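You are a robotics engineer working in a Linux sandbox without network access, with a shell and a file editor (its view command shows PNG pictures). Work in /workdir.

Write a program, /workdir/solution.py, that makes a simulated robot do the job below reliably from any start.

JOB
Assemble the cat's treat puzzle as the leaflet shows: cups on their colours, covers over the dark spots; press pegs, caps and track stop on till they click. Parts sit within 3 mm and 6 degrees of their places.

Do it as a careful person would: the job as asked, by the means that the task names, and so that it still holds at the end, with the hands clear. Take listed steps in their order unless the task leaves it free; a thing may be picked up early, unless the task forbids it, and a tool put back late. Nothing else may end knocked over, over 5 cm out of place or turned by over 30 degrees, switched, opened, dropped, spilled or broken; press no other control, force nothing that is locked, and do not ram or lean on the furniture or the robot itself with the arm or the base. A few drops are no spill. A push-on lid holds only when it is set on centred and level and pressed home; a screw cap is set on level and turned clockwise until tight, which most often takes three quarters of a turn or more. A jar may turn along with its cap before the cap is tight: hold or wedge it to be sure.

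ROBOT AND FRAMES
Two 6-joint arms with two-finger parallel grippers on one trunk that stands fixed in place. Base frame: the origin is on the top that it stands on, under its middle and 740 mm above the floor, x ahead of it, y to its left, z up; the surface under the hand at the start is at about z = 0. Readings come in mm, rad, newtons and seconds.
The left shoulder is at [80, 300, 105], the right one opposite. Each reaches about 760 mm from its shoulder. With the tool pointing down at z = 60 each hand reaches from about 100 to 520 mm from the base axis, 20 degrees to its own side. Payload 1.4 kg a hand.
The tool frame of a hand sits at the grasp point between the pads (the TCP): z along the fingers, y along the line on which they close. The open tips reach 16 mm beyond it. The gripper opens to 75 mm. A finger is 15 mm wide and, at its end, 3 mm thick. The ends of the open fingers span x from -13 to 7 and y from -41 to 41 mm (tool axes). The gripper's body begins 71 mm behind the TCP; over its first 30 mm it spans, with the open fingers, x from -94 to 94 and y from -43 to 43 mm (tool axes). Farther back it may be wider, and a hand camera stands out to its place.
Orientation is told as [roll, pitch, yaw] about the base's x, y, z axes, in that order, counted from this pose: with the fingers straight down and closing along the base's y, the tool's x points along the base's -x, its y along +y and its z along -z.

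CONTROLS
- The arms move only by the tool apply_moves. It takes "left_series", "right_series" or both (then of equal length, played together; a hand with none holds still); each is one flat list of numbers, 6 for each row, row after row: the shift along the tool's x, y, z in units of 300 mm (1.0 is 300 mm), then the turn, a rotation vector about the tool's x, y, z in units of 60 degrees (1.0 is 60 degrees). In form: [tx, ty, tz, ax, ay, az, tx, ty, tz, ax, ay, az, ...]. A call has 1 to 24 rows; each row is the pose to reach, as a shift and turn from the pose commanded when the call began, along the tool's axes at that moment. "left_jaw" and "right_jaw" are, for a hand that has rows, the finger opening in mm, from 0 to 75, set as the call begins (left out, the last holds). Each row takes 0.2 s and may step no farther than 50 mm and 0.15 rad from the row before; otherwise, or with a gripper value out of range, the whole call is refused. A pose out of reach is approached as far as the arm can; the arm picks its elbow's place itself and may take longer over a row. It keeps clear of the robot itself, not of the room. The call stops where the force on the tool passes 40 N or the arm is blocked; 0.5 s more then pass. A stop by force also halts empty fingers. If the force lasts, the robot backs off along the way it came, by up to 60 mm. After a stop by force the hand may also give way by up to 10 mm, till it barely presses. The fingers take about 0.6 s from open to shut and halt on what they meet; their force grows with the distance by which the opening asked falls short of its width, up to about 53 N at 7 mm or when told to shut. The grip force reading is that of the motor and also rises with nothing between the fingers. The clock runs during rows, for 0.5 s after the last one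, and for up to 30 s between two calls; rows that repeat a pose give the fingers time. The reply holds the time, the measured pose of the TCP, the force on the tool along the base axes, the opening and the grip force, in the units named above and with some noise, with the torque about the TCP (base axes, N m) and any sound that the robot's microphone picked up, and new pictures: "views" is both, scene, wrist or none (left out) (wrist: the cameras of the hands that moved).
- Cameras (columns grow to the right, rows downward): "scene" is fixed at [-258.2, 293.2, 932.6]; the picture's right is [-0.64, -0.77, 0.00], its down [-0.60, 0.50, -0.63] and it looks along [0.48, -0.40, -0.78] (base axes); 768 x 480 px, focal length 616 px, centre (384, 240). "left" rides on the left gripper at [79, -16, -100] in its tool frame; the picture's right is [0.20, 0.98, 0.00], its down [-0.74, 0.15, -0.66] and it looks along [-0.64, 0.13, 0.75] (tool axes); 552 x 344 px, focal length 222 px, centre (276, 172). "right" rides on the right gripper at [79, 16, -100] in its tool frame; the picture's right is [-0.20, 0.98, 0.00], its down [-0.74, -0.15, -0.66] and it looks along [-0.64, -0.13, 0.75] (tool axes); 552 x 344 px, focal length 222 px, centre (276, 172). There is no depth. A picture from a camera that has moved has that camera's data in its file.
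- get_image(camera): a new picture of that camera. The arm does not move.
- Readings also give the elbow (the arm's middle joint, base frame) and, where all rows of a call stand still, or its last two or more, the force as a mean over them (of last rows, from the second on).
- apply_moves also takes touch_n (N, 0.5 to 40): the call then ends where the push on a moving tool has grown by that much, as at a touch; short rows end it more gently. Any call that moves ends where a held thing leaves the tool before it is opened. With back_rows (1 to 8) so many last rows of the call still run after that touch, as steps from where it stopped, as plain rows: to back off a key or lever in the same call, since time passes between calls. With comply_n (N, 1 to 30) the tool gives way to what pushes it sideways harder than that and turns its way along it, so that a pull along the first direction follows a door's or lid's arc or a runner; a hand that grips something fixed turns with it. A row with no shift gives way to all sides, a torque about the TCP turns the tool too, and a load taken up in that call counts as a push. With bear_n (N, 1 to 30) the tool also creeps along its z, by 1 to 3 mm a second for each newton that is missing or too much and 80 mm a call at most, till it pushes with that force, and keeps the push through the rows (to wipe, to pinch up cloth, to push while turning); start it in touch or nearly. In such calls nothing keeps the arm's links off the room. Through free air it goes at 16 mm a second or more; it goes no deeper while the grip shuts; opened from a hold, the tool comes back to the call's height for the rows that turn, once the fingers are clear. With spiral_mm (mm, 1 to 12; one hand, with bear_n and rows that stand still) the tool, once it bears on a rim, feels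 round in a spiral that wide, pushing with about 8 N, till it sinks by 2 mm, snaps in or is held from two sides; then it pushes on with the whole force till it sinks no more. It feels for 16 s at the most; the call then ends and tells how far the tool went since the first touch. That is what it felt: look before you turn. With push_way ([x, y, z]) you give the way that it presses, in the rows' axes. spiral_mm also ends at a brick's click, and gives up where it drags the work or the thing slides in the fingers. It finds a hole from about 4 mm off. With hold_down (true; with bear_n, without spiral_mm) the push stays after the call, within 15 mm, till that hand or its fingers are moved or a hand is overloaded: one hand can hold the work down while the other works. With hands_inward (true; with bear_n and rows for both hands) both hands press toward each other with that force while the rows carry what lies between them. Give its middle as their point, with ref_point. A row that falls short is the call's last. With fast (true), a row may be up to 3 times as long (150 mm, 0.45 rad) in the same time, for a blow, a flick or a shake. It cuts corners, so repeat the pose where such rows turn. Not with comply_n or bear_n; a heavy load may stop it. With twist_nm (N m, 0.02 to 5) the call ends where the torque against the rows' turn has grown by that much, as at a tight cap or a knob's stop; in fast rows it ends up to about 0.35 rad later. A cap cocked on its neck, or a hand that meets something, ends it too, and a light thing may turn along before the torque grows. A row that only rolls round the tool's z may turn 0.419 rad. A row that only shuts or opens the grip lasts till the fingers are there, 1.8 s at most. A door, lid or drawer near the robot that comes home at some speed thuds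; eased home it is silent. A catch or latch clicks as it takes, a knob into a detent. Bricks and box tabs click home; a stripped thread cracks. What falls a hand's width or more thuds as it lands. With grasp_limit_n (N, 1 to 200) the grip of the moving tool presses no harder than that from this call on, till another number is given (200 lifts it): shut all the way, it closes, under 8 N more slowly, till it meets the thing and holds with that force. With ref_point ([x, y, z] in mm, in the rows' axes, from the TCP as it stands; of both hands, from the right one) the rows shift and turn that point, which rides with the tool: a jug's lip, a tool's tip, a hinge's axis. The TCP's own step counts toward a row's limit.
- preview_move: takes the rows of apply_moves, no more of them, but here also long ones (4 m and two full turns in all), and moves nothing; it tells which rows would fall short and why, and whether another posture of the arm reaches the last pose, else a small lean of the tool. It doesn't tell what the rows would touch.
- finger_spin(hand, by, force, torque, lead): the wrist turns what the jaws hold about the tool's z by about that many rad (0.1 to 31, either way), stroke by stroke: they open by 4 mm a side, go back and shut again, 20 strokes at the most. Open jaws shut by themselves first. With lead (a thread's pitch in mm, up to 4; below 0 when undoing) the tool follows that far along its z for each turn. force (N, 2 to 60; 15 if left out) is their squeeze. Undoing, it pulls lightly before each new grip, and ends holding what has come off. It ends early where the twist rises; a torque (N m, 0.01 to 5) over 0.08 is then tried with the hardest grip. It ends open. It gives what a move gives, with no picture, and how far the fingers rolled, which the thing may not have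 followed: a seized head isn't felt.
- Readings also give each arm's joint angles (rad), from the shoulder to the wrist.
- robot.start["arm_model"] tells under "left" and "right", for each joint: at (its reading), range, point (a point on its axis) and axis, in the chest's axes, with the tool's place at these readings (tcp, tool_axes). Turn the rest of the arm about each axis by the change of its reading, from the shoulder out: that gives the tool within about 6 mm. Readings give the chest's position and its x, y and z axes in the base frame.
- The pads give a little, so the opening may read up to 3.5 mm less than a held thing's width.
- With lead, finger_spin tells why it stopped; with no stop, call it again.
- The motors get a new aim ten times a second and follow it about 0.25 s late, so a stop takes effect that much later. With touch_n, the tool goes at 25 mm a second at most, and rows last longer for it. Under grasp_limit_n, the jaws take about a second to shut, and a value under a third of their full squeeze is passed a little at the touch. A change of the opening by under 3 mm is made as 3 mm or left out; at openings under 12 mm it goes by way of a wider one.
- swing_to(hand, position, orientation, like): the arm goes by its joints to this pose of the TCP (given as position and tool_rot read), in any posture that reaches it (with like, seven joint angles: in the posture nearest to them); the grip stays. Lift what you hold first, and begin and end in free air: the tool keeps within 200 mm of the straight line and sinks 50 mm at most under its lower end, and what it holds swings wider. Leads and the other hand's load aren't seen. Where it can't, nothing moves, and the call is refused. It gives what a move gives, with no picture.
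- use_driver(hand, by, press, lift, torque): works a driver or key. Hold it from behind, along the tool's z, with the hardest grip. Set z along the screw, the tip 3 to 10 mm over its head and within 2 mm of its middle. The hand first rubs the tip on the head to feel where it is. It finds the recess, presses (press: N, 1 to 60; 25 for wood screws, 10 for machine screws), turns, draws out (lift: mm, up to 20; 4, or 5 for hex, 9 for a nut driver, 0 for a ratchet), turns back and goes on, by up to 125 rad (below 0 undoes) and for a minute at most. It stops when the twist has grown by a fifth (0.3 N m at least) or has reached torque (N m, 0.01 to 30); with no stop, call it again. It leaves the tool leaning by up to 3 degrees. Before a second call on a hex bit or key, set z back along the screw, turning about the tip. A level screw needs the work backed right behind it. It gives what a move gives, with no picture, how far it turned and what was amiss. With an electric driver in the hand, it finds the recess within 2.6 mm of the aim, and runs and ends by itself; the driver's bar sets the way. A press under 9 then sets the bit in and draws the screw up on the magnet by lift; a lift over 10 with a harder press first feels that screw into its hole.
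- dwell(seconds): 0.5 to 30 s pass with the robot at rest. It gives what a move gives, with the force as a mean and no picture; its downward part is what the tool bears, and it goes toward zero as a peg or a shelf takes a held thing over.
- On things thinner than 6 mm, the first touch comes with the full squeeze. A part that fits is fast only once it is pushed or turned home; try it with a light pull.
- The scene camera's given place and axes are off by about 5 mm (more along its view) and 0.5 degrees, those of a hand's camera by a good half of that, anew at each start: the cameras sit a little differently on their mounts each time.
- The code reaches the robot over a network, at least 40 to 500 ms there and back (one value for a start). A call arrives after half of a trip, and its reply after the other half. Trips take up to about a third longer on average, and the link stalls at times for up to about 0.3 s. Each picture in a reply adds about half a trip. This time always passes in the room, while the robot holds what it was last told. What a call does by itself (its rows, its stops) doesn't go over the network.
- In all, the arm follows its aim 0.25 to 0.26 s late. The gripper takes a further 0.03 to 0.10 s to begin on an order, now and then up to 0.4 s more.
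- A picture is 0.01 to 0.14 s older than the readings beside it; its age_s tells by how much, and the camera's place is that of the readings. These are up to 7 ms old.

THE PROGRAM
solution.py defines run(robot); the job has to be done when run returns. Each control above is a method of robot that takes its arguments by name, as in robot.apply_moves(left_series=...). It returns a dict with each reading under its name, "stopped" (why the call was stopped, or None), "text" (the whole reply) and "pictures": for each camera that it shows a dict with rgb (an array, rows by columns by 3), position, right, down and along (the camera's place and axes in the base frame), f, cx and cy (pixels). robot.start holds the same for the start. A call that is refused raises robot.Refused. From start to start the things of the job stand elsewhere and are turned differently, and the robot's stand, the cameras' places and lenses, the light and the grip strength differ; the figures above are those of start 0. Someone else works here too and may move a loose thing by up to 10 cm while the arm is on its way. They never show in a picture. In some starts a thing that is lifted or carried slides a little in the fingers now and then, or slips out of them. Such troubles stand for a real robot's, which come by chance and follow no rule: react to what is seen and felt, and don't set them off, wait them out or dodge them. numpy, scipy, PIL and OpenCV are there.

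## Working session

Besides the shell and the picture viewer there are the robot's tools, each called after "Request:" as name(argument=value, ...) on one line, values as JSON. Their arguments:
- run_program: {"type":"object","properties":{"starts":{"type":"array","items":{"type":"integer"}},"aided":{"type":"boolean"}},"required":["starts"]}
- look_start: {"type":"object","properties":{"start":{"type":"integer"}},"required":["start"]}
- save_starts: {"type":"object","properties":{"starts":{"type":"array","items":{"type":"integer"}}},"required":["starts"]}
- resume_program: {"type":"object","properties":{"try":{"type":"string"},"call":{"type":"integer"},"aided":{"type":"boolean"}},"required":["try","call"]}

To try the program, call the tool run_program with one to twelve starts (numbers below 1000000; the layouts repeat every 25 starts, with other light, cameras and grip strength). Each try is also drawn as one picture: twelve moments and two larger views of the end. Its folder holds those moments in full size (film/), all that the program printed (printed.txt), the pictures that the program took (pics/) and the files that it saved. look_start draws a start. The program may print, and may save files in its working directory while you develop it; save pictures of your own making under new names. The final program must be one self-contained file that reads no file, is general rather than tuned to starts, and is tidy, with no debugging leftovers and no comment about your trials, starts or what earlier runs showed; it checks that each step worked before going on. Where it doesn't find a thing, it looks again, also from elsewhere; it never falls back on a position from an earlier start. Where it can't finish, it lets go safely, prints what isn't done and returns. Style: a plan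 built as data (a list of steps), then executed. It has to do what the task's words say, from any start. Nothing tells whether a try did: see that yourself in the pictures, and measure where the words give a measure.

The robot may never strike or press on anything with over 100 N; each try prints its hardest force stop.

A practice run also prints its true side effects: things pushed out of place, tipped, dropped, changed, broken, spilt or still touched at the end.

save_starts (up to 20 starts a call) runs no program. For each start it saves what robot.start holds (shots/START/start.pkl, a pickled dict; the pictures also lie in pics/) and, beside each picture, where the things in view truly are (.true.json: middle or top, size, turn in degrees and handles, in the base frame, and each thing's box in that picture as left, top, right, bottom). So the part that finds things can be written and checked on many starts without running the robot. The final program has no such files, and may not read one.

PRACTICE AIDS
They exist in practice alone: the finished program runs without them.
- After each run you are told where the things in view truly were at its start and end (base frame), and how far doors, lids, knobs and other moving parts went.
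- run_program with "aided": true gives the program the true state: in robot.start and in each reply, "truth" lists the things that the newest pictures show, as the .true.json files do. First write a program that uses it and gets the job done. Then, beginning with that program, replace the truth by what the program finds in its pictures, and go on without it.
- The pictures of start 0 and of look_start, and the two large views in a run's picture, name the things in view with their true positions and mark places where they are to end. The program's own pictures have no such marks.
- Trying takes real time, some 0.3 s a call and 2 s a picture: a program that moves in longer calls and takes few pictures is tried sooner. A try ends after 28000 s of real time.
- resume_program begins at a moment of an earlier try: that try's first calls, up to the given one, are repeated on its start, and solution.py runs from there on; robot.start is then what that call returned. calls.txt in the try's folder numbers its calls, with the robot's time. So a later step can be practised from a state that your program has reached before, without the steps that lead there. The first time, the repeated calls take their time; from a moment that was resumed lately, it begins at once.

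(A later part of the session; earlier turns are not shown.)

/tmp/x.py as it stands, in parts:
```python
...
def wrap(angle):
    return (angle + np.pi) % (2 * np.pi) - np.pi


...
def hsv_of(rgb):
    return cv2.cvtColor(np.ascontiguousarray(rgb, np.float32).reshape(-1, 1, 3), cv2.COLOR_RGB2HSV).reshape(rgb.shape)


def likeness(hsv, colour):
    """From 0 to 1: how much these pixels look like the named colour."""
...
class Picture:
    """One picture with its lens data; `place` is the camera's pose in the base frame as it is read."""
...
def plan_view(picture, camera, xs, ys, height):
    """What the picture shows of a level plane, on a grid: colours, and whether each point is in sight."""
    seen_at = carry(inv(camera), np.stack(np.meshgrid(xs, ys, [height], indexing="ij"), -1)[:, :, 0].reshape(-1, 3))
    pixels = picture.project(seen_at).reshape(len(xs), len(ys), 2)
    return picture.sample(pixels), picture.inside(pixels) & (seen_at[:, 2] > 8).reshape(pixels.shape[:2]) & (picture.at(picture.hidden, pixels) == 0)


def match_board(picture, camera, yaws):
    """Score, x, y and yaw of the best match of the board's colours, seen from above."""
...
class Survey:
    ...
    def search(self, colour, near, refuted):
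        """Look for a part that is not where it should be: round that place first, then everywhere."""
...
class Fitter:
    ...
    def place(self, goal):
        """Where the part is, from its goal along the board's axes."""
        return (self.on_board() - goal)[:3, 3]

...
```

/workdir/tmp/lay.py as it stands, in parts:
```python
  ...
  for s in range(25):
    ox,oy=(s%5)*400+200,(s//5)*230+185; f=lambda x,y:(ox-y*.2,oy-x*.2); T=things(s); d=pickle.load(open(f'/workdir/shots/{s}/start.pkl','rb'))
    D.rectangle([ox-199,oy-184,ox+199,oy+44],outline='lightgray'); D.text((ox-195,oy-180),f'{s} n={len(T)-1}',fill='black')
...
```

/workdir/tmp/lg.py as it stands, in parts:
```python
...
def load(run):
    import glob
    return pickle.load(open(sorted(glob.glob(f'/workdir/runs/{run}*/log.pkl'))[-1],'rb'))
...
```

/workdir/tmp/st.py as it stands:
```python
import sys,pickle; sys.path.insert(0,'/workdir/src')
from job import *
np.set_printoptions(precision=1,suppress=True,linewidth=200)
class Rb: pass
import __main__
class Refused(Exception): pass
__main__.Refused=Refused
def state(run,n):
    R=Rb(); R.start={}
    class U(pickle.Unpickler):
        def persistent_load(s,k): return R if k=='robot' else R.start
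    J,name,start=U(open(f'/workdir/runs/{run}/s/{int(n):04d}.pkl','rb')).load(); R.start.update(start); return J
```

Request:
run_program(starts=[124,125,126,127,128,145], aided=true)

```text
start 124: the program ran to its end; ended at 1250 s after 562 calls; force stops 0; side effects: none; picture: runs/037_start124/film.png
truly, at the start (base frame, mm): puzzle board middle [325.0, 0.0, 23.0], turned -90.0 degrees; red treat cup middle [475.0, 322.0, 22.0], turned 58.0 degrees; yellow treat cup middle [419.0, 454.0, 22.0], turned -95.0 degrees; green treat cup middle [217.0, 437.0, 22.0], turned 104.0 degrees; blue treat cup middle [129.0, 26.0, 22.0], turned -170.0 degrees; teal slider middle [193.0, -427.0, 16.0], turned 41.0 degrees; teal slider middle [524.0, -194.0, 16.0], turned -110.0 degrees; teal slider middle [259.0, -248.0, 16.0], turned 0.0 degrees; swivel cover middle [310.0, 408.0, 13.0], turned 124.0 degrees; swivel cover middle [230.0, 251.0, 13.0], turned 16.0 degrees; track stop middle [360.0, -313.0, 10.0], turned -100.0 degrees; pivot cap middle [398.0, 300.0, 9.0], turned 31.0 degrees; pivot cap middle [92.0, 130.0, 9.0], turned 41.0 degrees; orange peg middle [283.0, -379.0, 8.0], turned -88.0 degrees; orange peg middle [213.0, -308.0, 8.0], turned -57.0 degrees; orange peg middle [459.0, -157.0, 8.0], turned 70.0 degrees
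truly, at the end (base frame, mm): puzzle board middle [325.0, 0.0, 23.0], turned -90.0 degrees; red treat cup middle [389.0, 146.0, 38.0], turned -136.0 degrees; yellow treat cup middle [390.0, 86.0, 38.0], turned -110.0 degrees; green treat cup middle [390.0, 25.0, 38.0], turned 180.0 degrees; blue treat cup middle [389.0, -34.0, 38.0], turned 108.0 degrees; teal slider middle [261.0, 39.0, 46.0], turned -92.0 degrees; teal slider middle [262.0, 83.0, 46.0], turned 89.0 degrees; teal slider middle [262.0, 128.0, 46.0], turned 90.0 degrees; swivel cover middle [325.0, 27.0, 43.0], turned -90.0 degrees; swivel cover middle [324.0, 127.0, 43.0], turned -90.0 degrees; track stop middle [261.0, -10.0, 37.0], turned -27.0 degrees; pivot cap middle [325.0, 50.0, 48.0], turned -44.0 degrees; pivot cap middle [325.0, 150.0, 48.0], turned -49.0 degrees; orange peg middle [315.0, -122.0, 49.0], turned -58.0 degrees; orange peg middle [336.0, -86.0, 49.0], turned -12.0 degrees; orange peg middle [378.0, -158.0, 49.0], turned 96.0 degrees
the puzzle is assembled

start 125: the program ran to its end; ended at 1359 s after 634 calls; force stops 0; side effects: none; picture: runs/037_start125/film.png
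truly, at the start (base frame, mm): puzzle board middle [325.0, -200.0, 23.0], turned -90.0 degrees; red treat cup middle [58.0, 75.0, 22.0], turned 88.0 degrees; yellow treat cup middle [503.0, 11.0, 22.0], turned -72.0 degrees; green treat cup middle [233.0, 141.0, 22.0], turned 90.0 degrees; blue treat cup middle [144.0, -18.0, 22.0], turned 26.0 degrees; teal slider middle [238.0, -711.0, 16.0], turned 152.0 degrees; teal slider middle [170.0, -337.0, 16.0], turned 128.0 degrees; teal slider middle [63.0, -487.0, 16.0], turned 159.0 degrees; swivel cover middle [443.0, 115.0, 13.0], turned -150.0 degrees; swivel cover middle [328.0, 57.0, 13.0], turned -36.0 degrees; track stop middle [172.0, -427.0, 10.0], turned -31.0 degrees; pivot cap middle [413.0, 192.0, 9.0], turned -30.0 degrees; pivot cap middle [286.0, 191.0, 9.0], turned -172.0 degrees; orange peg middle [485.0, -554.0, 8.0], turned 124.0 degrees; orange peg middle [506.0, -664.0, 8.0], turned -130.0 degrees; orange peg middle [477.0, -392.0, 8.0], turned 68.0 degrees
truly, at the end (base frame, mm): puzzle board middle [325.0, -200.0, 23.0], turned -90.0 degrees; red treat cup middle [390.0, -53.0, 38.0], turned -3.0 degrees; yellow treat cup middle [390.0, -114.0, 38.0], turned -29.0 degrees; green treat cup middle [388.0, -173.0, 38.0], turned 44.0 degrees; blue treat cup middle [389.0, -233.0, 38.0], turned -63.0 degrees; teal slider middle [262.0, -161.0, 46.0], turned -90.0 degrees; teal slider middle [262.0, -72.0, 46.0], turned -90.0 degrees; teal slider middle [261.0, -117.0, 46.0], turned -90.0 degrees; swivel cover middle [324.0, -172.0, 43.0], turned -92.0 degrees; swivel cover middle [325.0, -73.0, 43.0], turned -90.0 degrees; track stop middle [261.0, -210.0, 37.0], turned 95.0 degrees;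 pivot cap middle [325.0, -150.0, 48.0], turned -15.0 degrees; pivot cap middle [325.0, -50.0, 48.0], turned -112.0 degrees; orange peg middle [378.0, -286.0, 49.0], turned 60.0 degrees; orange peg middle [336.0, -358.0, 49.0], turned 36.0 degrees; orange peg middle [378.0, -358.0, 49.0], turned 114.0 degrees
the puzzle is assembled

start 126: the program ran to its end; ended at 1242 s after 594 calls; force stops 0; side effects: none; picture: runs/037_start126/film.png
truly, at the start (base frame, mm): puzzle board middle [325.0, 0.0, 23.0], turned -90.0 degrees; red treat cup middle [306.0, 478.0, 22.0], turned -130.0 degrees; yellow treat cup middle [496.0, 470.0, 22.0], turned -162.0 degrees; green treat cup middle [246.0, 364.0, 22.0], turned 15.0 degrees; blue treat cup middle [74.0, 108.0, 22.0], turned 90.0 degrees; teal slider middle [160.0, 114.0, 16.0], turned 89.0 degrees; teal slider middle [344.0, -317.0, 16.0], turned -108.0 degrees; teal slider middle [437.0, -446.0, 16.0], turned 18.0 degrees; swivel cover middle [557.0, 205.0, 13.0], turned 88.0 degrees; swivel cover middle [217.0, 251.0, 13.0], turned 151.0 degrees; track stop middle [447.0, -231.0, 10.0], turned -58.0 degrees; pivot cap middle [399.0, 435.0, 9.0], turned -130.0 degrees; pivot cap middle [609.0, 297.0, 9.0], turned 67.0 degrees; orange peg middle [188.0, -27.0, 8.0], turned -168.0 degrees; orange peg middle [206.0, -276.0, 8.0], turned -75.0 degrees; orange peg middle [466.0, -343.0, 8.0], turned 9.0 degrees
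truly, at the end (base frame, mm): puzzle board middle [325.0, 0.0, 23.0], turned -90.0 degrees; red treat cup middle [390.0, 147.0, 38.0], turned 139.0 degrees; yellow treat cup middle [389.0, 85.0, 38.0], turned -11.0 degrees; green treat cup middle [390.0, 27.0, 38.0], turned 77.0 degrees; blue treat cup middle [389.0, -33.0, 38.0], turned -3.0 degrees; teal slider middle [262.0, 83.0, 46.0], turned -90.0 degrees; teal slider middle [262.0, 128.0, 46.0], turned -90.0 degrees; teal slider middle [262.0, 39.0, 46.0], turned 89.0 degrees; swivel cover middle [324.0, 27.0, 43.0], turned -90.0 degrees; swivel cover middle [325.0, 127.0, 43.0], turned -90.0 degrees; track stop middle [261.0, -10.0, 37.0], turned -103.0 degrees; pivot cap middle [325.0, 50.0, 48.0], turned 142.0 degrees; pivot cap middle [325.0, 150.0, 48.0], turned -8.0 degrees; orange peg middle [357.0, -122.0, 49.0], turned 53.0 degrees; orange peg middle [336.0, -85.0, 49.0], turned -60.0 degrees; orange peg middle [378.0, -85.0, 49.0], turned -36.0 degrees
peg 6: the part has shifted in the fingers
the puzzle is assembled

start 127: the program ran to its end; ended at 1559 s after 633 calls; force stops 0; side effects: none; picture: runs/037_start127/film.png
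truly, at the start (base frame, mm): puzzle board middle [229.0, 298.0, 23.0], turned -91.0 degrees; red treat cup middle [88.0, 526.0, 22.0], turned -35.0 degrees; yellow treat cup middle [280.0, 805.0, 22.0], turned 69.0 degrees; green treat cup middle [335.0, 541.0, 22.0], turned 3.0 degrees; blue treat cup middle [138.0, 718.0, 22.0], turned 88.0 degrees; teal slider middle [173.0, -72.0, 16.0], turned -44.0 degrees; teal slider middle [391.0, 109.0, 16.0], turned -75.0 degrees; teal slider middle [411.0, -100.0, 16.0], turned 11.0 degrees; swivel cover middle [367.0, 616.0, 13.0], turned -172.0 degrees; swivel cover middle [432.0, 537.0, 13.0], turned -60.0 degrees; track stop middle [295.0, 10.0, 10.0], turned -59.0 degrees; pivot cap middle [287.0, 729.0, 9.0], turned -173.0 degrees; pivot cap middle [237.0, 689.0, 9.0], turned 18.0 degrees; orange peg middle [389.0, 29.0, 8.0], turned -85.0 degrees; orange peg middle [263.0, 76.0, 8.0], turned 49.0 degrees; orange peg middle [223.0, 20.0, 8.0], turned 46.0 degrees
truly, at the end (base frame, mm): puzzle board middle [229.0, 298.0, 23.0], turned -91.0 degrees; red treat cup middle [296.0, 443.0, 38.0], turned -109.0 degrees; yellow treat cup middle [294.0, 384.0, 38.0], turned 127.0 degrees; green treat cup middle [294.0, 324.0, 38.0], turned -86.0 degrees; blue treat cup middle [293.0, 263.0, 38.0], turned -35.0 degrees; teal slider middle [166.0, 382.0, 46.0], turned -91.0 degrees; teal slider middle [168.0, 426.0, 46.0], turned -91.0 degrees; teal slider middle [166.0, 337.0, 46.0], turned 89.0 degrees; swivel cover middle [230.0, 325.0, 43.0], turned -91.0 degrees; swivel cover middle [231.0, 424.0, 43.0], turned -91.0 degrees; track stop middle [165.0, 288.0, 37.0], turned -74.0 degrees; pivot cap middle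 [230.0, 348.0, 48.0], turned 141.0 degrees; pivot cap middle [231.0, 448.0, 48.0], turned -58.0 degrees; orange peg middle [281.0, 211.0, 49.0], turned -16.0 degrees; orange peg middle [280.0, 138.0, 50.0], turned 146.0 degrees; orange peg middle [302.0, 175.0, 50.0], turned -139.0 degrees
the puzzle is assembled

start 128: the program ran to its end; ended at 107 s after 27 calls; force stops 0; side effects: none; picture: runs/037_start128/film.png
truly, at the start (base frame, mm): puzzle board middle [311.0, 198.0, 23.0], turned -91.0 degrees; red treat cup middle [635.0, 428.0, 22.0], turned 63.0 degrees; yellow treat cup middle [435.0, 611.0, 22.0], turned 20.0 degrees; green treat cup middle [300.0, 501.0, 22.0], turned -60.0 degrees; blue treat cup middle [457.0, 273.0, 22.0], turned -173.0 degrees; teal slider middle [483.0, 99.0, 16.0], turned 134.0 degrees; teal slider middle [411.0, -163.0, 16.0], turned -179.0 degrees; teal slider middle [279.0, -104.0, 16.0], turned -10.0 degrees; swivel cover middle [368.0, 720.0, 13.0], turned 89.0 degrees; swivel cover middle [146.0, 458.0, 13.0], turned -121.0 degrees; track stop middle [231.0, -270.0, 10.0], turned -68.0 degrees; pivot cap middle [352.0, 438.0, 9.0], turned -104.0 degrees; pivot cap middle [269.0, 561.0, 9.0], turned 64.0 degrees; orange peg middle [539.0, -141.0, 8.0], turned 24.0 degrees; orange peg middle [539.0, -236.0, 8.0], turned -156.0 degrees; orange peg middle [451.0, -73.0, 8.0], turned -133.0 degrees
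truly, at the end (base frame, mm): puzzle board middle [311.0, 198.0, 23.0], turned -91.0 degrees; red treat cup middle [635.0, 428.0, 22.0], turned 63.0 degrees; yellow treat cup middle [435.0, 611.0, 22.0], turned 20.0 degrees; green treat cup middle [300.0, 501.0, 22.0], turned -60.0 degrees; blue treat cup middle [457.0, 273.0, 22.0], turned -173.0 degrees; teal slider middle [483.0, 99.0, 16.0], turned 134.0 degrees; teal slider middle [411.0, -163.0, 16.0], turned -179.0 degrees; teal slider middle [279.0, -104.0, 16.0], turned -10.0 degrees; swivel cover middle [368.0, 720.0, 13.0], turned 89.0 degrees; track stop middle [231.0, -270.0, 10.0], turned -68.0 degrees; pivot cap middle [352.0, 438.0, 9.0], turned -104.0 degrees; pivot cap middle [269.0, 561.0, 9.0], turned 64.0 degrees; orange peg middle [539.0, -141.0, 8.0], turned 24.0 degrees; orange peg middle [539.0, -236.0, 8.0], turned -156.0 degrees; orange peg middle [451.0, -73.0, 8.0], turned -133.0 degrees; orange peg middle [316.0, -268.0, 8.0], turned 173.0 degrees
the board was not seen well enough
not done: slider 1, slider 2, slider 3, track stop, cover 1, cover 2, cap 1, cap 2, peg 1, peg 2, peg 3, peg 4, peg 5, peg 6, peg 7, red cup, yellow cup, green cup, blue cup

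start 145: the program ran to its end; ended at 1323 s after 629 calls; force stops 0; side effects: none; picture: runs/037_start145/film.png
truly, at the start (base frame, mm): puzzle board middle [322.0, -295.0, 23.0], turned -93.0 degrees; red treat cup middle [442.0, 1.0, 22.0], turned 30.0 degrees; yellow treat cup middle [121.0, -174.0, 22.0], turned -178.0 degrees; green treat cup middle [98.0, -80.0, 22.0], turned -167.0 degrees; blue treat cup middle [349.0, -21.0, 22.0], turned 117.0 degrees; teal slider middle [107.0, -638.0, 16.0], turned -144.0 degrees; teal slider middle [451.0, -557.0, 16.0], turned -173.0 degrees; teal slider middle [352.0, -712.0, 16.0], turned -95.0 degrees; swivel cover middle [380.0, 131.0, 13.0], turned 69.0 degrees; swivel cover middle [122.0, 5.0, 13.0], turned -22.0 degrees; track stop middle [543.0, -671.0, 10.0], turned -77.0 degrees; pivot cap middle [246.0, 168.0, 9.0], turned -117.0 degrees; pivot cap middle [418.0, -79.0, 9.0], turned -161.0 degrees; orange peg middle [100.0, -481.0, 8.0], turned -28.0 degrees; orange peg middle [438.0, -688.0, 8.0], turned -38.0 degrees; orange peg middle [123.0, -369.0, 8.0], turned 85.0 degrees
truly, at the end (base frame, mm): puzzle board middle [322.0, -295.0, 23.0], turned -93.0 degrees; red treat cup middle [394.0, -152.0, 38.0], turned -19.0 degrees; yellow treat cup middle [391.0, -212.0, 38.0], turned 58.0 degrees; green treat cup middle [387.0, -271.0, 38.0], turned 82.0 degrees; blue treat cup middle [384.0, -332.0, 38.0], turned 95.0 degrees; teal slider middle [263.0, -208.0, 46.0], turned 87.0 degrees; teal slider middle [266.0, -163.0, 46.0], turned 87.0 degrees; teal slider middle [260.0, -253.0, 46.0], turned 86.0 degrees; swivel cover middle [324.0, -267.0, 43.0], turned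 -93.0 degrees; swivel cover middle [330.0, -168.0, 43.0], turned -93.0 degrees; track stop middle [258.0, -301.0, 37.0], turned -120.0 degrees; pivot cap middle [325.0, -245.0, 48.0], turned 151.0 degrees; pivot cap middle [331.0, -145.0, 48.0], turned 42.0 degrees; orange peg middle [306.0, -416.0, 49.0], turned 85.0 degrees; orange peg middle [371.0, -383.0, 49.0], turned 66.0 degrees; orange peg middle [348.0, -418.0, 49.0], turned -28.0 degrees
the puzzle is assembled
```

```bash
cd /workdir/tmp; cat ../runs/037_start128/dbg.txt | cut -c1-160; ls ../runs/037_start128/pics | grep png | tr '\n' ' '; cat ../src/find.py; cat mont.py
```

```text
4 right cal 199 663
6 right cal 122 482
8 right cal 203 639
10 right cal 246 803
12 right cal 185 645
14 right cal 221 708
16 right cal 189 632
18 right cal 256 681
20 right cal 193 639
22 right cal 199 735
24 right cal 177 630
26 right cal 265 686
27 END clock 107 cpu 10
000_left.png 000_right.png 000_scene.png 005_right.png 008_right.png 011_right.png 014_right.png 017_right.png 020_right.png 023_right.png 026_right.png 029_right.png 032_right.png 035_right.png 038_right.png from arm import *

# ---------------------------------------------------------------- finding the board and the leaflet
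BOARD = board_shapes()


def plan_view(picture, camera, xs, ys, height):
    """What the picture shows of a level plane, on a grid: colours, and whether each point is in sight."""
    seen_at = carry(inv(camera), np.stack(np.meshgrid(xs, ys, [height], indexing="ij"), -1)[:, :, 0].reshape(-1, 3))
    pixels = picture.project(seen_at).reshape(len(xs), len(ys), 2)
    return picture.sample(pixels), picture.inside(pixels) & (seen_at[:, 2] > 8).reshape(pixels.shape[:2]) & (picture.at(picture.hidden, pixels) == 0)


def match_board(picture, camera, yaws):
    """Score, x, y and yaw of the best match of the board's colours, seen from above."""
    cell = 4.0
    xs, ys = np.arange(-150, 800, cell), np.arange(-750, 750, cell)
    rgb, seen = plan_view(picture, camera, xs, ys, BOARD_TOP)
    hsv = hsv_of(rgb)
    maps = {colour: (likeness(hsv, colour) * seen).astype(np.float32) for colour in (*WELLS, "wood", "white")}
    grid = np.stack(np.meshgrid(*[np.arange(-56, 57) * cell] * 2, indexing="ij"), -1)
    best = (-1.0, 0.0, 0.0, 0.0)
    for yaw in yaws:
        u, v = np.moveaxis(grid @ rot(2, yaw)[:2, :2], -1, 0)
        outside = np.maximum(np.abs(u) - 180, np.abs(v) - 100)
        rails = (np.abs(np.abs(v - TRACK) - 21) < 8) & (np.abs(u + 88) < 88)
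        stamps = {colour: np.abs(np.hypot(u - at[0], v - at[1]) - 22) < 7 for colour, at in WELLS.items()}
        wood = (outside < 0) & ~rails & ~sum(np.hypot(u - at[0], v - at[1]) < 28 for at in WELLS.values()).astype(bool)
        rim = (outside > 6) & (outside < 22)
        stamps = {colour: stamp / stamp.sum() for colour, stamp in stamps.items()}
        stamps["white"], stamps["wood"] = rails / rails.sum() - 0.7 * wood / wood.sum(), 3 * wood / wood.sum() - 1.5 * rim / rim.sum()
        score = sum(cv2.matchTemplate(maps[colour], stamp.astype(np.float32), cv2.TM_CCORR) for colour, stamp in stamps.items()) / 8
        i, j = np.unravel_index(score.argmax(), score.shape)
        best = max(best, (float(score[i, j]), xs[i + 56], ys[j + 56], yaw))
    return best


LEAFLET = np.array([[int(c) for c in row] for row in """
    0111122212122222121111122223 0121012222122222231111121222 1000012200012421111232111242 0000000100111111232122343222
    0154200001354312455434555542 1667763113454434444444445554 0025763124444413445432346554 1000110111234411123431113454
    2110014300112321111332111242 1232101111001111111111011122 2455532125410001110123244111 2445443344443200343224465211
    2344443102343113334444344311 1113444100011002334344333101 2243244100420000024555433000 1022000004876310016888777640
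    1046610156667775115778777740 1344431135676777515777777740 1134442000136775114666777750 1111221101011341114444666620
    """.split()], float)  # how dark the print is, in squares of 15 mm


def match_leaflet(views, board_y):
    """The pose of the middle of the leaflet's lower edge, from (picture, camera) pairs, and how well the print matches there."""
    up, across = np.meshgrid(292.5 - 15 * np.arange(20), 202.5 - 15 * np.arange(28), indexing="ij")
    sheet = np.stack([up * np.cos(deg(62)), across, up * np.sin(deg(62))], -1).reshape(-1, 3)
    best = np.array([540.0, board_y, 0.0])
    for steps, counts, blur in (((14, 14, 0.09), (6, 16, 4), 9), ((5, 5, 0.03), (4, 4, 4), 5), ((2, 2, 0.01), (3, 3, 3), 5)):
        tries = best + block(*[np.arange(-n, n + 1) * step for step, n in zip(steps, counts)])
        points = carry(pose(tries * (1, 1, 0), rot(2, tries[:, 2])), sheet).astype(np.float32)
        score, weight = np.zeros(len(tries)), 0.0
        for picture, camera in views:
            sigma = blur * picture.f / np.linalg.norm(camera[:3, 3] - (best[0] + 70, best[1], 130))
            dark = cv2.GaussianBlur(1 - picture.rgb[..., 2], (0, 0), sigma)
            pixels = picture.project(carry(inv(camera), points))
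            seen = picture.inside(pixels) & (picture.at(picture.hidden, pixels) == 0)
            count = seen.sum(1, keepdims=True) + 1e-6
            a, b = [(v - (v * seen).sum(1, keepdims=True) / count) * seen for v in (picture.at(dark, pixels), LEAFLET.ravel())]
            score += (a * b).sum(1) / np.sqrt((a * a).sum(1) * (b * b).sum(1) + 1e-6) * count[:, 0]
            weight += count[:, 0]
        best = tries[(score / np.sqrt(weight + 200)).argmax()]
    return pose(best * (1, 1, 0), rot(2, best[2])), (score / (weight + 100)).max()
import sys
from PIL import Image
# usage: mont.py out cols scale files...
out,cols,sc=sys.argv[1],int(sys.argv[2]),float(sys.argv[3])
ims=[Image.open(f).convert('RGB') for f in sys.argv[4:]]
w=int(max(i.width for i in ims)*sc);h=int(max(i.height for i in ims)*sc)
W=Image.new('RGB',(w*cols,h*((len(ims)+cols-1)//cols)))
for k,i in enumerate(ims): W.paste(i.resize((int(i.width*sc),int(i.height*sc)),Image.LANCZOS),((k%cols)*w,(k//cols)*h))
W.save(out)
```

```bash
cd /workdir/tmp; P=../runs/037_start128/pics; python mont.py a.png 2 1 $P/005_right.png $P/011_right.png $P/026_right.png $P/000_left.png
```

```text
(no output)
```

View /workdir/tmp/a.png

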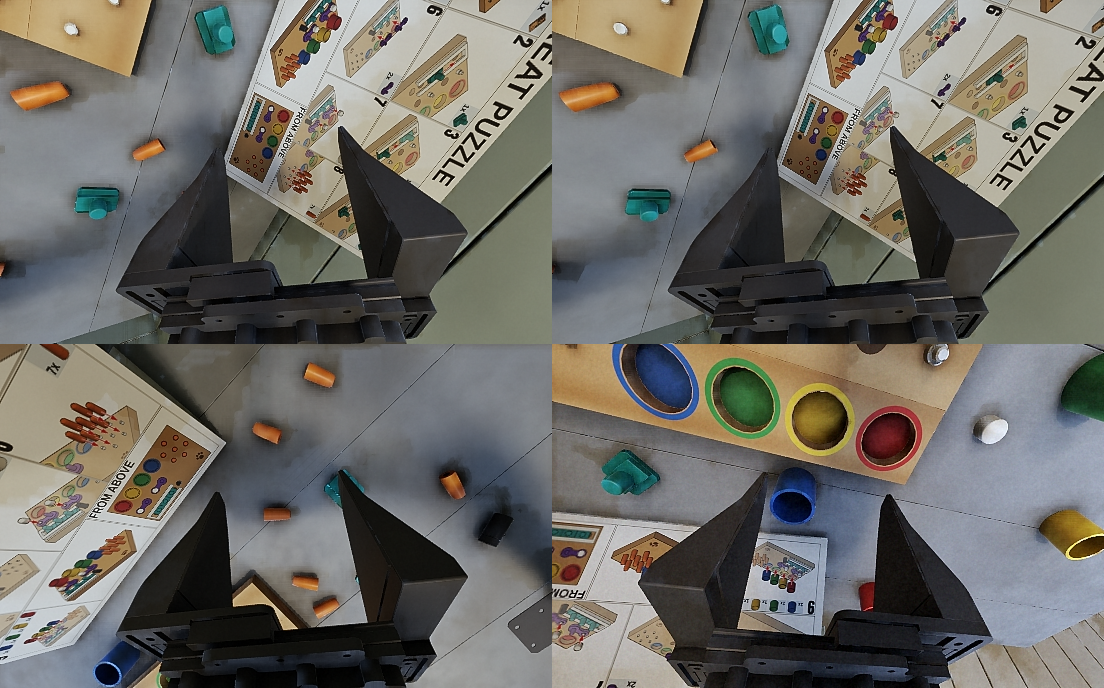

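```bash
cd /workdir/tmp; cat > m1.py <<'E'
from st import *
import json
def scene_of(f):
    j=json.load(open(f[:-3]+'json')); return Picture(dict(j,rgb=cv2.imread(f)[...,::-1].copy()))
if __name__=='__main__':
  p=scene_of('/workdir/runs/037_start128/pics/000_scene.png')
  print(match_board(p,p.place,deg(np.arange(0,360,8))), match_board(p,p.place,deg([-91])))
  rgb,seen=plan_view(p,p.place,np.arange(-150,800,2.),np.arange(-750,750,2.),30); hsv=hsv_of(rgb)
  im=np.zeros((960,1500,3),np.float32); im[:480,:768]=p.rgb; im[480:955,:750]=rgb[::-1,::-1]; im[480:955,750:]=np.stack([likeness(hsv,'wood'),likeness(hsv,'white'),sum(likeness(hsv,c) for c in WELLS)],-1)[::-1,::-1]
  cv2.imwrite('a.png',cv2.resize((im[...,::-1]*255).clip(0,255).astype(np.uint8),None,fx=.8,fy=.8,interpolation=cv2.INTER_AREA))
  for q in ((330,150),(330,100),(600,100),(100,0)): print(q,hsv[int((q[0]+150)/2),int((q[1]+750)/2)]*(1,100,100))
E
python m1.py
```

```text
(0.20246383547782898, np.float64(570.0), np.float64(34.0), np.float64(4.468042885105484)) (0.17733067274093628, np.float64(574.0), np.float64(18.0), np.float64(-1.5882496193148399))
(330, 150) [45.9 20.5 34.9]
(330, 100) [41.9 21.4 34.5]
(600, 100) [28.2  5.7 85.5]
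(100, 0) [325.    1.4  66. ]
```

View /workdir/tmp/a.png

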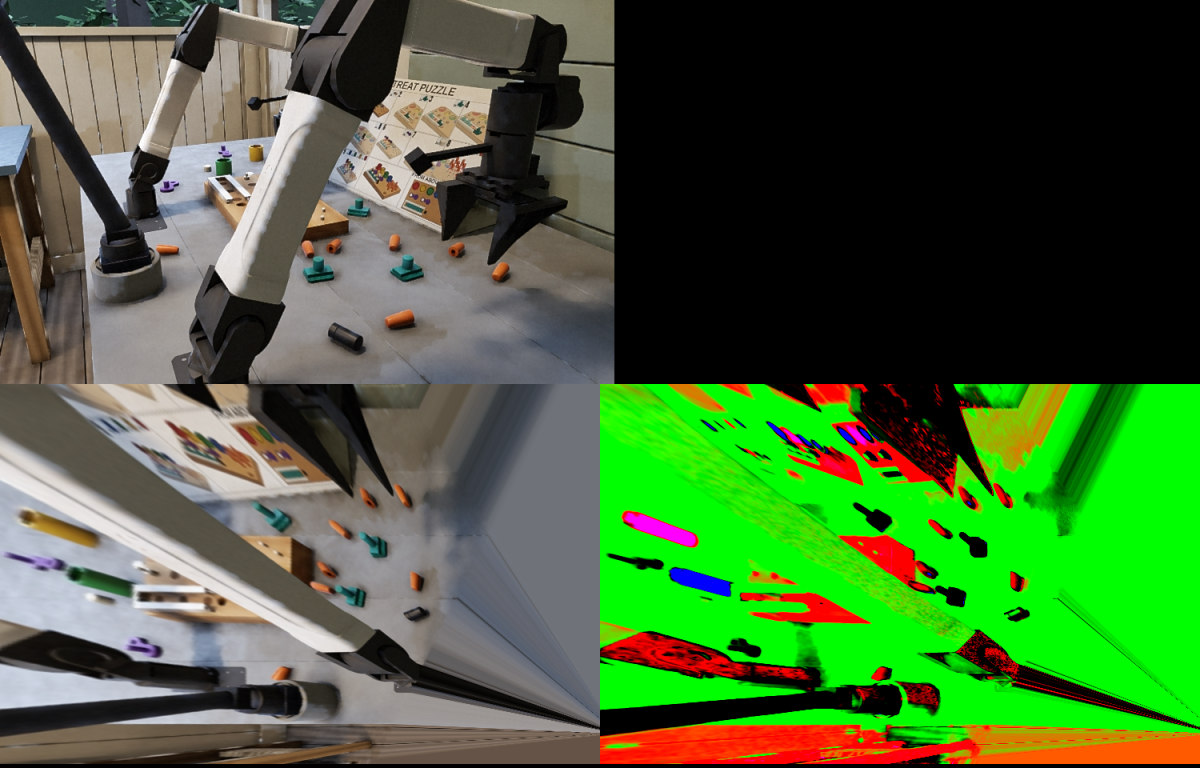

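```bash
cd /workdir/tmp; cat > m2.py <<'E'
from m1 import *
import glob,re,os,time
from multiprocessing import Pool
LAY={}
for s in range(25):
    T=pickle.load(open(f'/workdir/shots/{s}/start.pkl','rb')); 
    for f in glob.glob(f'/workdir/shots/{s}/**/*.true.json',recursive=True):
        J=json.load(open(f)); J=J if isinstance(J,list) else [v for v in J.values() if isinstance(v,list)][0]
        for t in J:
            if 'board' in t['name']: LAY[s]=t
def starts():
    D={}
    for f in glob.glob('/workdir/runs/*/pics/000_scene.png')+glob.glob('/workdir/shots/*/pics/000_scene.png'):
        D[int(re.search(r'(\d+)/pics',f).group(1))]=f
    return sorted(D.items())
def one(a):
    s,f=a; t=LAY[s%25]; out=[]
    for cam in('scene','left','right'):
        p=scene_of(f.replace('scene',cam)); m=match_board(p,p.place,deg(np.arange(0,360,8)))
        out.append((m[0],np.linalg.norm(np.array(m[1:3])-t['centre'][:2]),abs(np.degrees(wrap(m[3]-deg(t['yaw']))))))
    return s,scene_of(f).place[:3,3],out
if __name__=='__main__':
    print(len(LAY),[ (t['centre'][:2],t['yaw']) for t in LAY.values()])
    with Pool(2) as P: R=P.map(one,starts())
    pickle.dump(R,open('m2.pkl','wb'))
    for s,c,o in R:
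        if o[0][0]<.5 or o[0][1]>15: print(s,c.round(),' | '.join('%.2f %.0f %.0f'%x for x in o))
    A=np.array([o for _,_,o in R]); print(len(A)); np.set_printoptions(precision=2)
    for k in range(3):
        ok=(A[:,k,1]<60)&(A[:,k,2]<20); print(k,ok.sum(),'true',np.percentile(A[ok,k,0],[0,10,50,100]),'false',np.sort(A[~ok,k,0])[-5:])
E
ls ../shots/0 ../shots/0/pics; time python m2.py
```

```text
../shots/0:
pics
start.pkl

../shots/0/pics:
000_left.json
000_left.png
000_left.true.json
000_right.json
000_right.png
000_right.true.json
000_scene.json
000_scene.png
000_scene.true.json
25 [([325.0, -200.0], -90.0), ([325.0, 0.0], -90.0), ([229.0, 298.0], -91.0), ([311.0, 198.0], -91.0), ([325.0, -150.0], -90.0), ([349.0, -5.0], -89.0), ([332.0, -198.0], -90.0), ([237.0, -55.0], 93.0), ([304.0, 277.0], -91.0), ([285.0, -73.0], -90.0), ([325.0, -200.0], -90.0), ([325.0, 200.0], -90.0), ([337.0, -207.0], 88.0), ([286.0, -167.0], -89.0), ([325.0, 100.0], -90.0), ([324.0, 195.0], -84.0), ([326.0, -149.0], -88.0), ([325.0, -200.0], -90.0), ([325.0, -299.0], -88.0), ([190.0, -14.0], 100.0), ([322.0, -295.0], -93.0), ([322.0, 307.0], -90.0), ([350.0, 44.0], 103.0), ([385.0, -286.0], -90.0), ([325.0, 0.0], -90.0)]
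1 [-438. -904. 1538.] 0.50 16 2 | 0.16 268 118 | 0.22 361 2
2 [-250. -770. 1568.] 0.56 21 3 | 0.20 284 99 | 0.14 722 85
4 [-254. 1112. 1239.] 0.36 53 2 | 0.14 674 146 | 0.23 4 2
5 [  -69. -1175.   833.] 0.48 21 1 | 0.16 264 111 | 0.18 455 89
6 [-361.  482.  740.] 0.54 16 2 | 0.22 727 130 | 0.31 4 2
9 [ -26.  793. 1133.] 0.40 5 2 | 0.16 451 54 | 0.19 290 6
10 [-166. -913. 1195.] 0.40 15 2 | 0.22 724 146 | 0.31 5 2
11 [-351. -328.  821.] 0.54 19 2 | 0.37 9 2 | 0.14 334 106
12 [ -192. -1047.   407.] 0.41 9 0 | 0.26 734 48 | 0.27 21 0
13 [-311. -716. 1303.] 0.46 5 1 | 0.15 409 103 | 0.19 271 127
14 [  66.  707. 1022.] 0.34 2 2 | 0.28 4 2 | 0.15 336 18
17 [ -543. -1253.  1346.] 0.43 18 6 | 0.20 725 146 | 0.29 2 2
18 [  16. -124. 1166.] 0.56 15 0 | 0.31 829 136 | 0.47 5 0
21 [-249. 1450.  525.] 0.43 21 2 | 0.41 6 2 | 0.15 581 82
22 [ -99. -587.  848.] 0.43 6 1 | 0.20 234 177 | 0.24 315 169
24 [ -626. -1018.  1332.] 0.43 16 6 | 0.21 504 162 | 0.18 206 106
25 [-469. -944. 1132.] 0.37 36 10 | 0.22 726 138 | 0.24 138 62
26 [ -571. -1253.  1116.] 0.32 18 2 | 0.17 267 118 | 0.22 291 26
27 [ -76. 1020.  843.] 0.57 15 3 | 0.21 281 99 | 0.14 457 107
28 [ -24.  142. 1119.] 0.48 21 5 | 0.34 9 5 | 0.18 516 75
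30 [-621.  864. 1410.] 0.44 21 1 | 0.16 184 95 | 0.22 451 89
33 [-186.  -74. 1491.] 0.49 13 3 | 0.39 7 3 | 0.14 700 77
34 [-168.  821. 1039.] 0.41 18 2 | 0.17 446 54 | 0.25 305 2
35 [-243. -185. 1423.] 0.53 17 2 | 0.20 725 138 | 0.30 2 2
36 [-319. 1018. 1158.] 0.47 8 2 | 0.37 5 2 | 0.14 328 106
38 [-161. -134. 1497.] 0.60 16 1 | 0.15 417 103 | 0.17 277 111
40 [  -3.  153. 1185.] 0.50 19 4 | 0.34 29 12 | 0.20 503 68
41 [-514.  743.  844.] 0.53 17 0 | 0.20 678 128 | 0.21 182 120
42 [ 150. -777. 1006.] 0.45 11 2 | 0.18 410 102 | 0.29 6 2
43 [-449. -802.  667.] 0.52 27 0 | 0.28 829 136 | 0.43 6 0
44 [142. 686. 928.] 0.43 16 4 | 0.20 509 44 | 0.19 409 180
45 [ -50. -117. 1120.] 0.54 26 3 | 0.18 822 157 | 0.43 14 5
46 [-695. 1461. 1036.] 0.53 21 2 | 0.40 8 2 | 0.17 414 98
48 [-210. -156. 1531.] 0.49 5 2 | 0.26 809 146 | 0.54 13 2
49 [ -61. -618.  915.] 0.40 18 6 | 0.19 507 162 | 0.18 167 130
51 [-408.  564.  765.] 0.54 19 2 | 0.17 262 110 | 0.25 482 82
52 [-441.  889.  698.] 0.44 12 3 | 0.19 288 99 | 0.14 720 77
53 [-368. 1329.  544.] 0.39 22 3 | 0.32 8 3 | 0.17 295 115
55 [-439.  713. 1075.] 0.47 14 1 | 0.17 113 119 | 0.23 477 73
56 [ -635. -1266.  1337.] 0.41 16 6 | 0.24 726 130 | 0.31 2 2
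109 [ -503. -1252.  1265.] 0.33 5 2 | 0.17 450 54 | 0.24 305 2
111 [-236.  165. 1470.] 0.46 9 2 | 0.36 5 2 | 0.15 469 98
115 [-608. 1409. 1166.] 0.43 15 4 | 0.34 24 12 | 0.24 489 68
117 [ -280. -1301.  1448.] 0.48 13 6 | 0.19 726 138 | 0.31 11 2
118 [-432. -817.  674.] 0.49 7 0 | 0.26 829 144 | 0.43 1 0
119 [-240.  969. 1572.] 0.58 16 4 | 0.19 506 44 | 0.20 412 180
120 [ -511. -1397.  1197.] 0.56 16 3 | 0.23 822 157 | 0.42 16 5
123 [-234. -587. 1484.] 0.38 20 2 | 0.25 809 146 | 0.54 13 2
126 [-171.  696.  832.] 0.34 23 10 | 0.17 267 118 | 0.25 483 82
127 [  -1.  228. 1204.] 0.49 5 3 | 0.16 273 99 | 0.13 720 77
128 [ -22. -686.  376.] 0.20 307 13 | 0.33 8 3 | 0.17 289 115
145 [  -7. -364. 1130.] 0.45 22 3 | 0.25 823 149 | 0.40 14 5
80
0 79 true [0.32 0.4  0.5  0.63] false [0.2]
1 18 true [0.27 0.28 0.36 0.41] false [0.27 0.28 0.3  0.31 0.31]
2 25 true [0.21 0.25 0.31 0.54] false [0.25 0.25 0.25 0.25 0.26]
real	1m24.040s
user	2m41.807s
sys	0m1.846s
```

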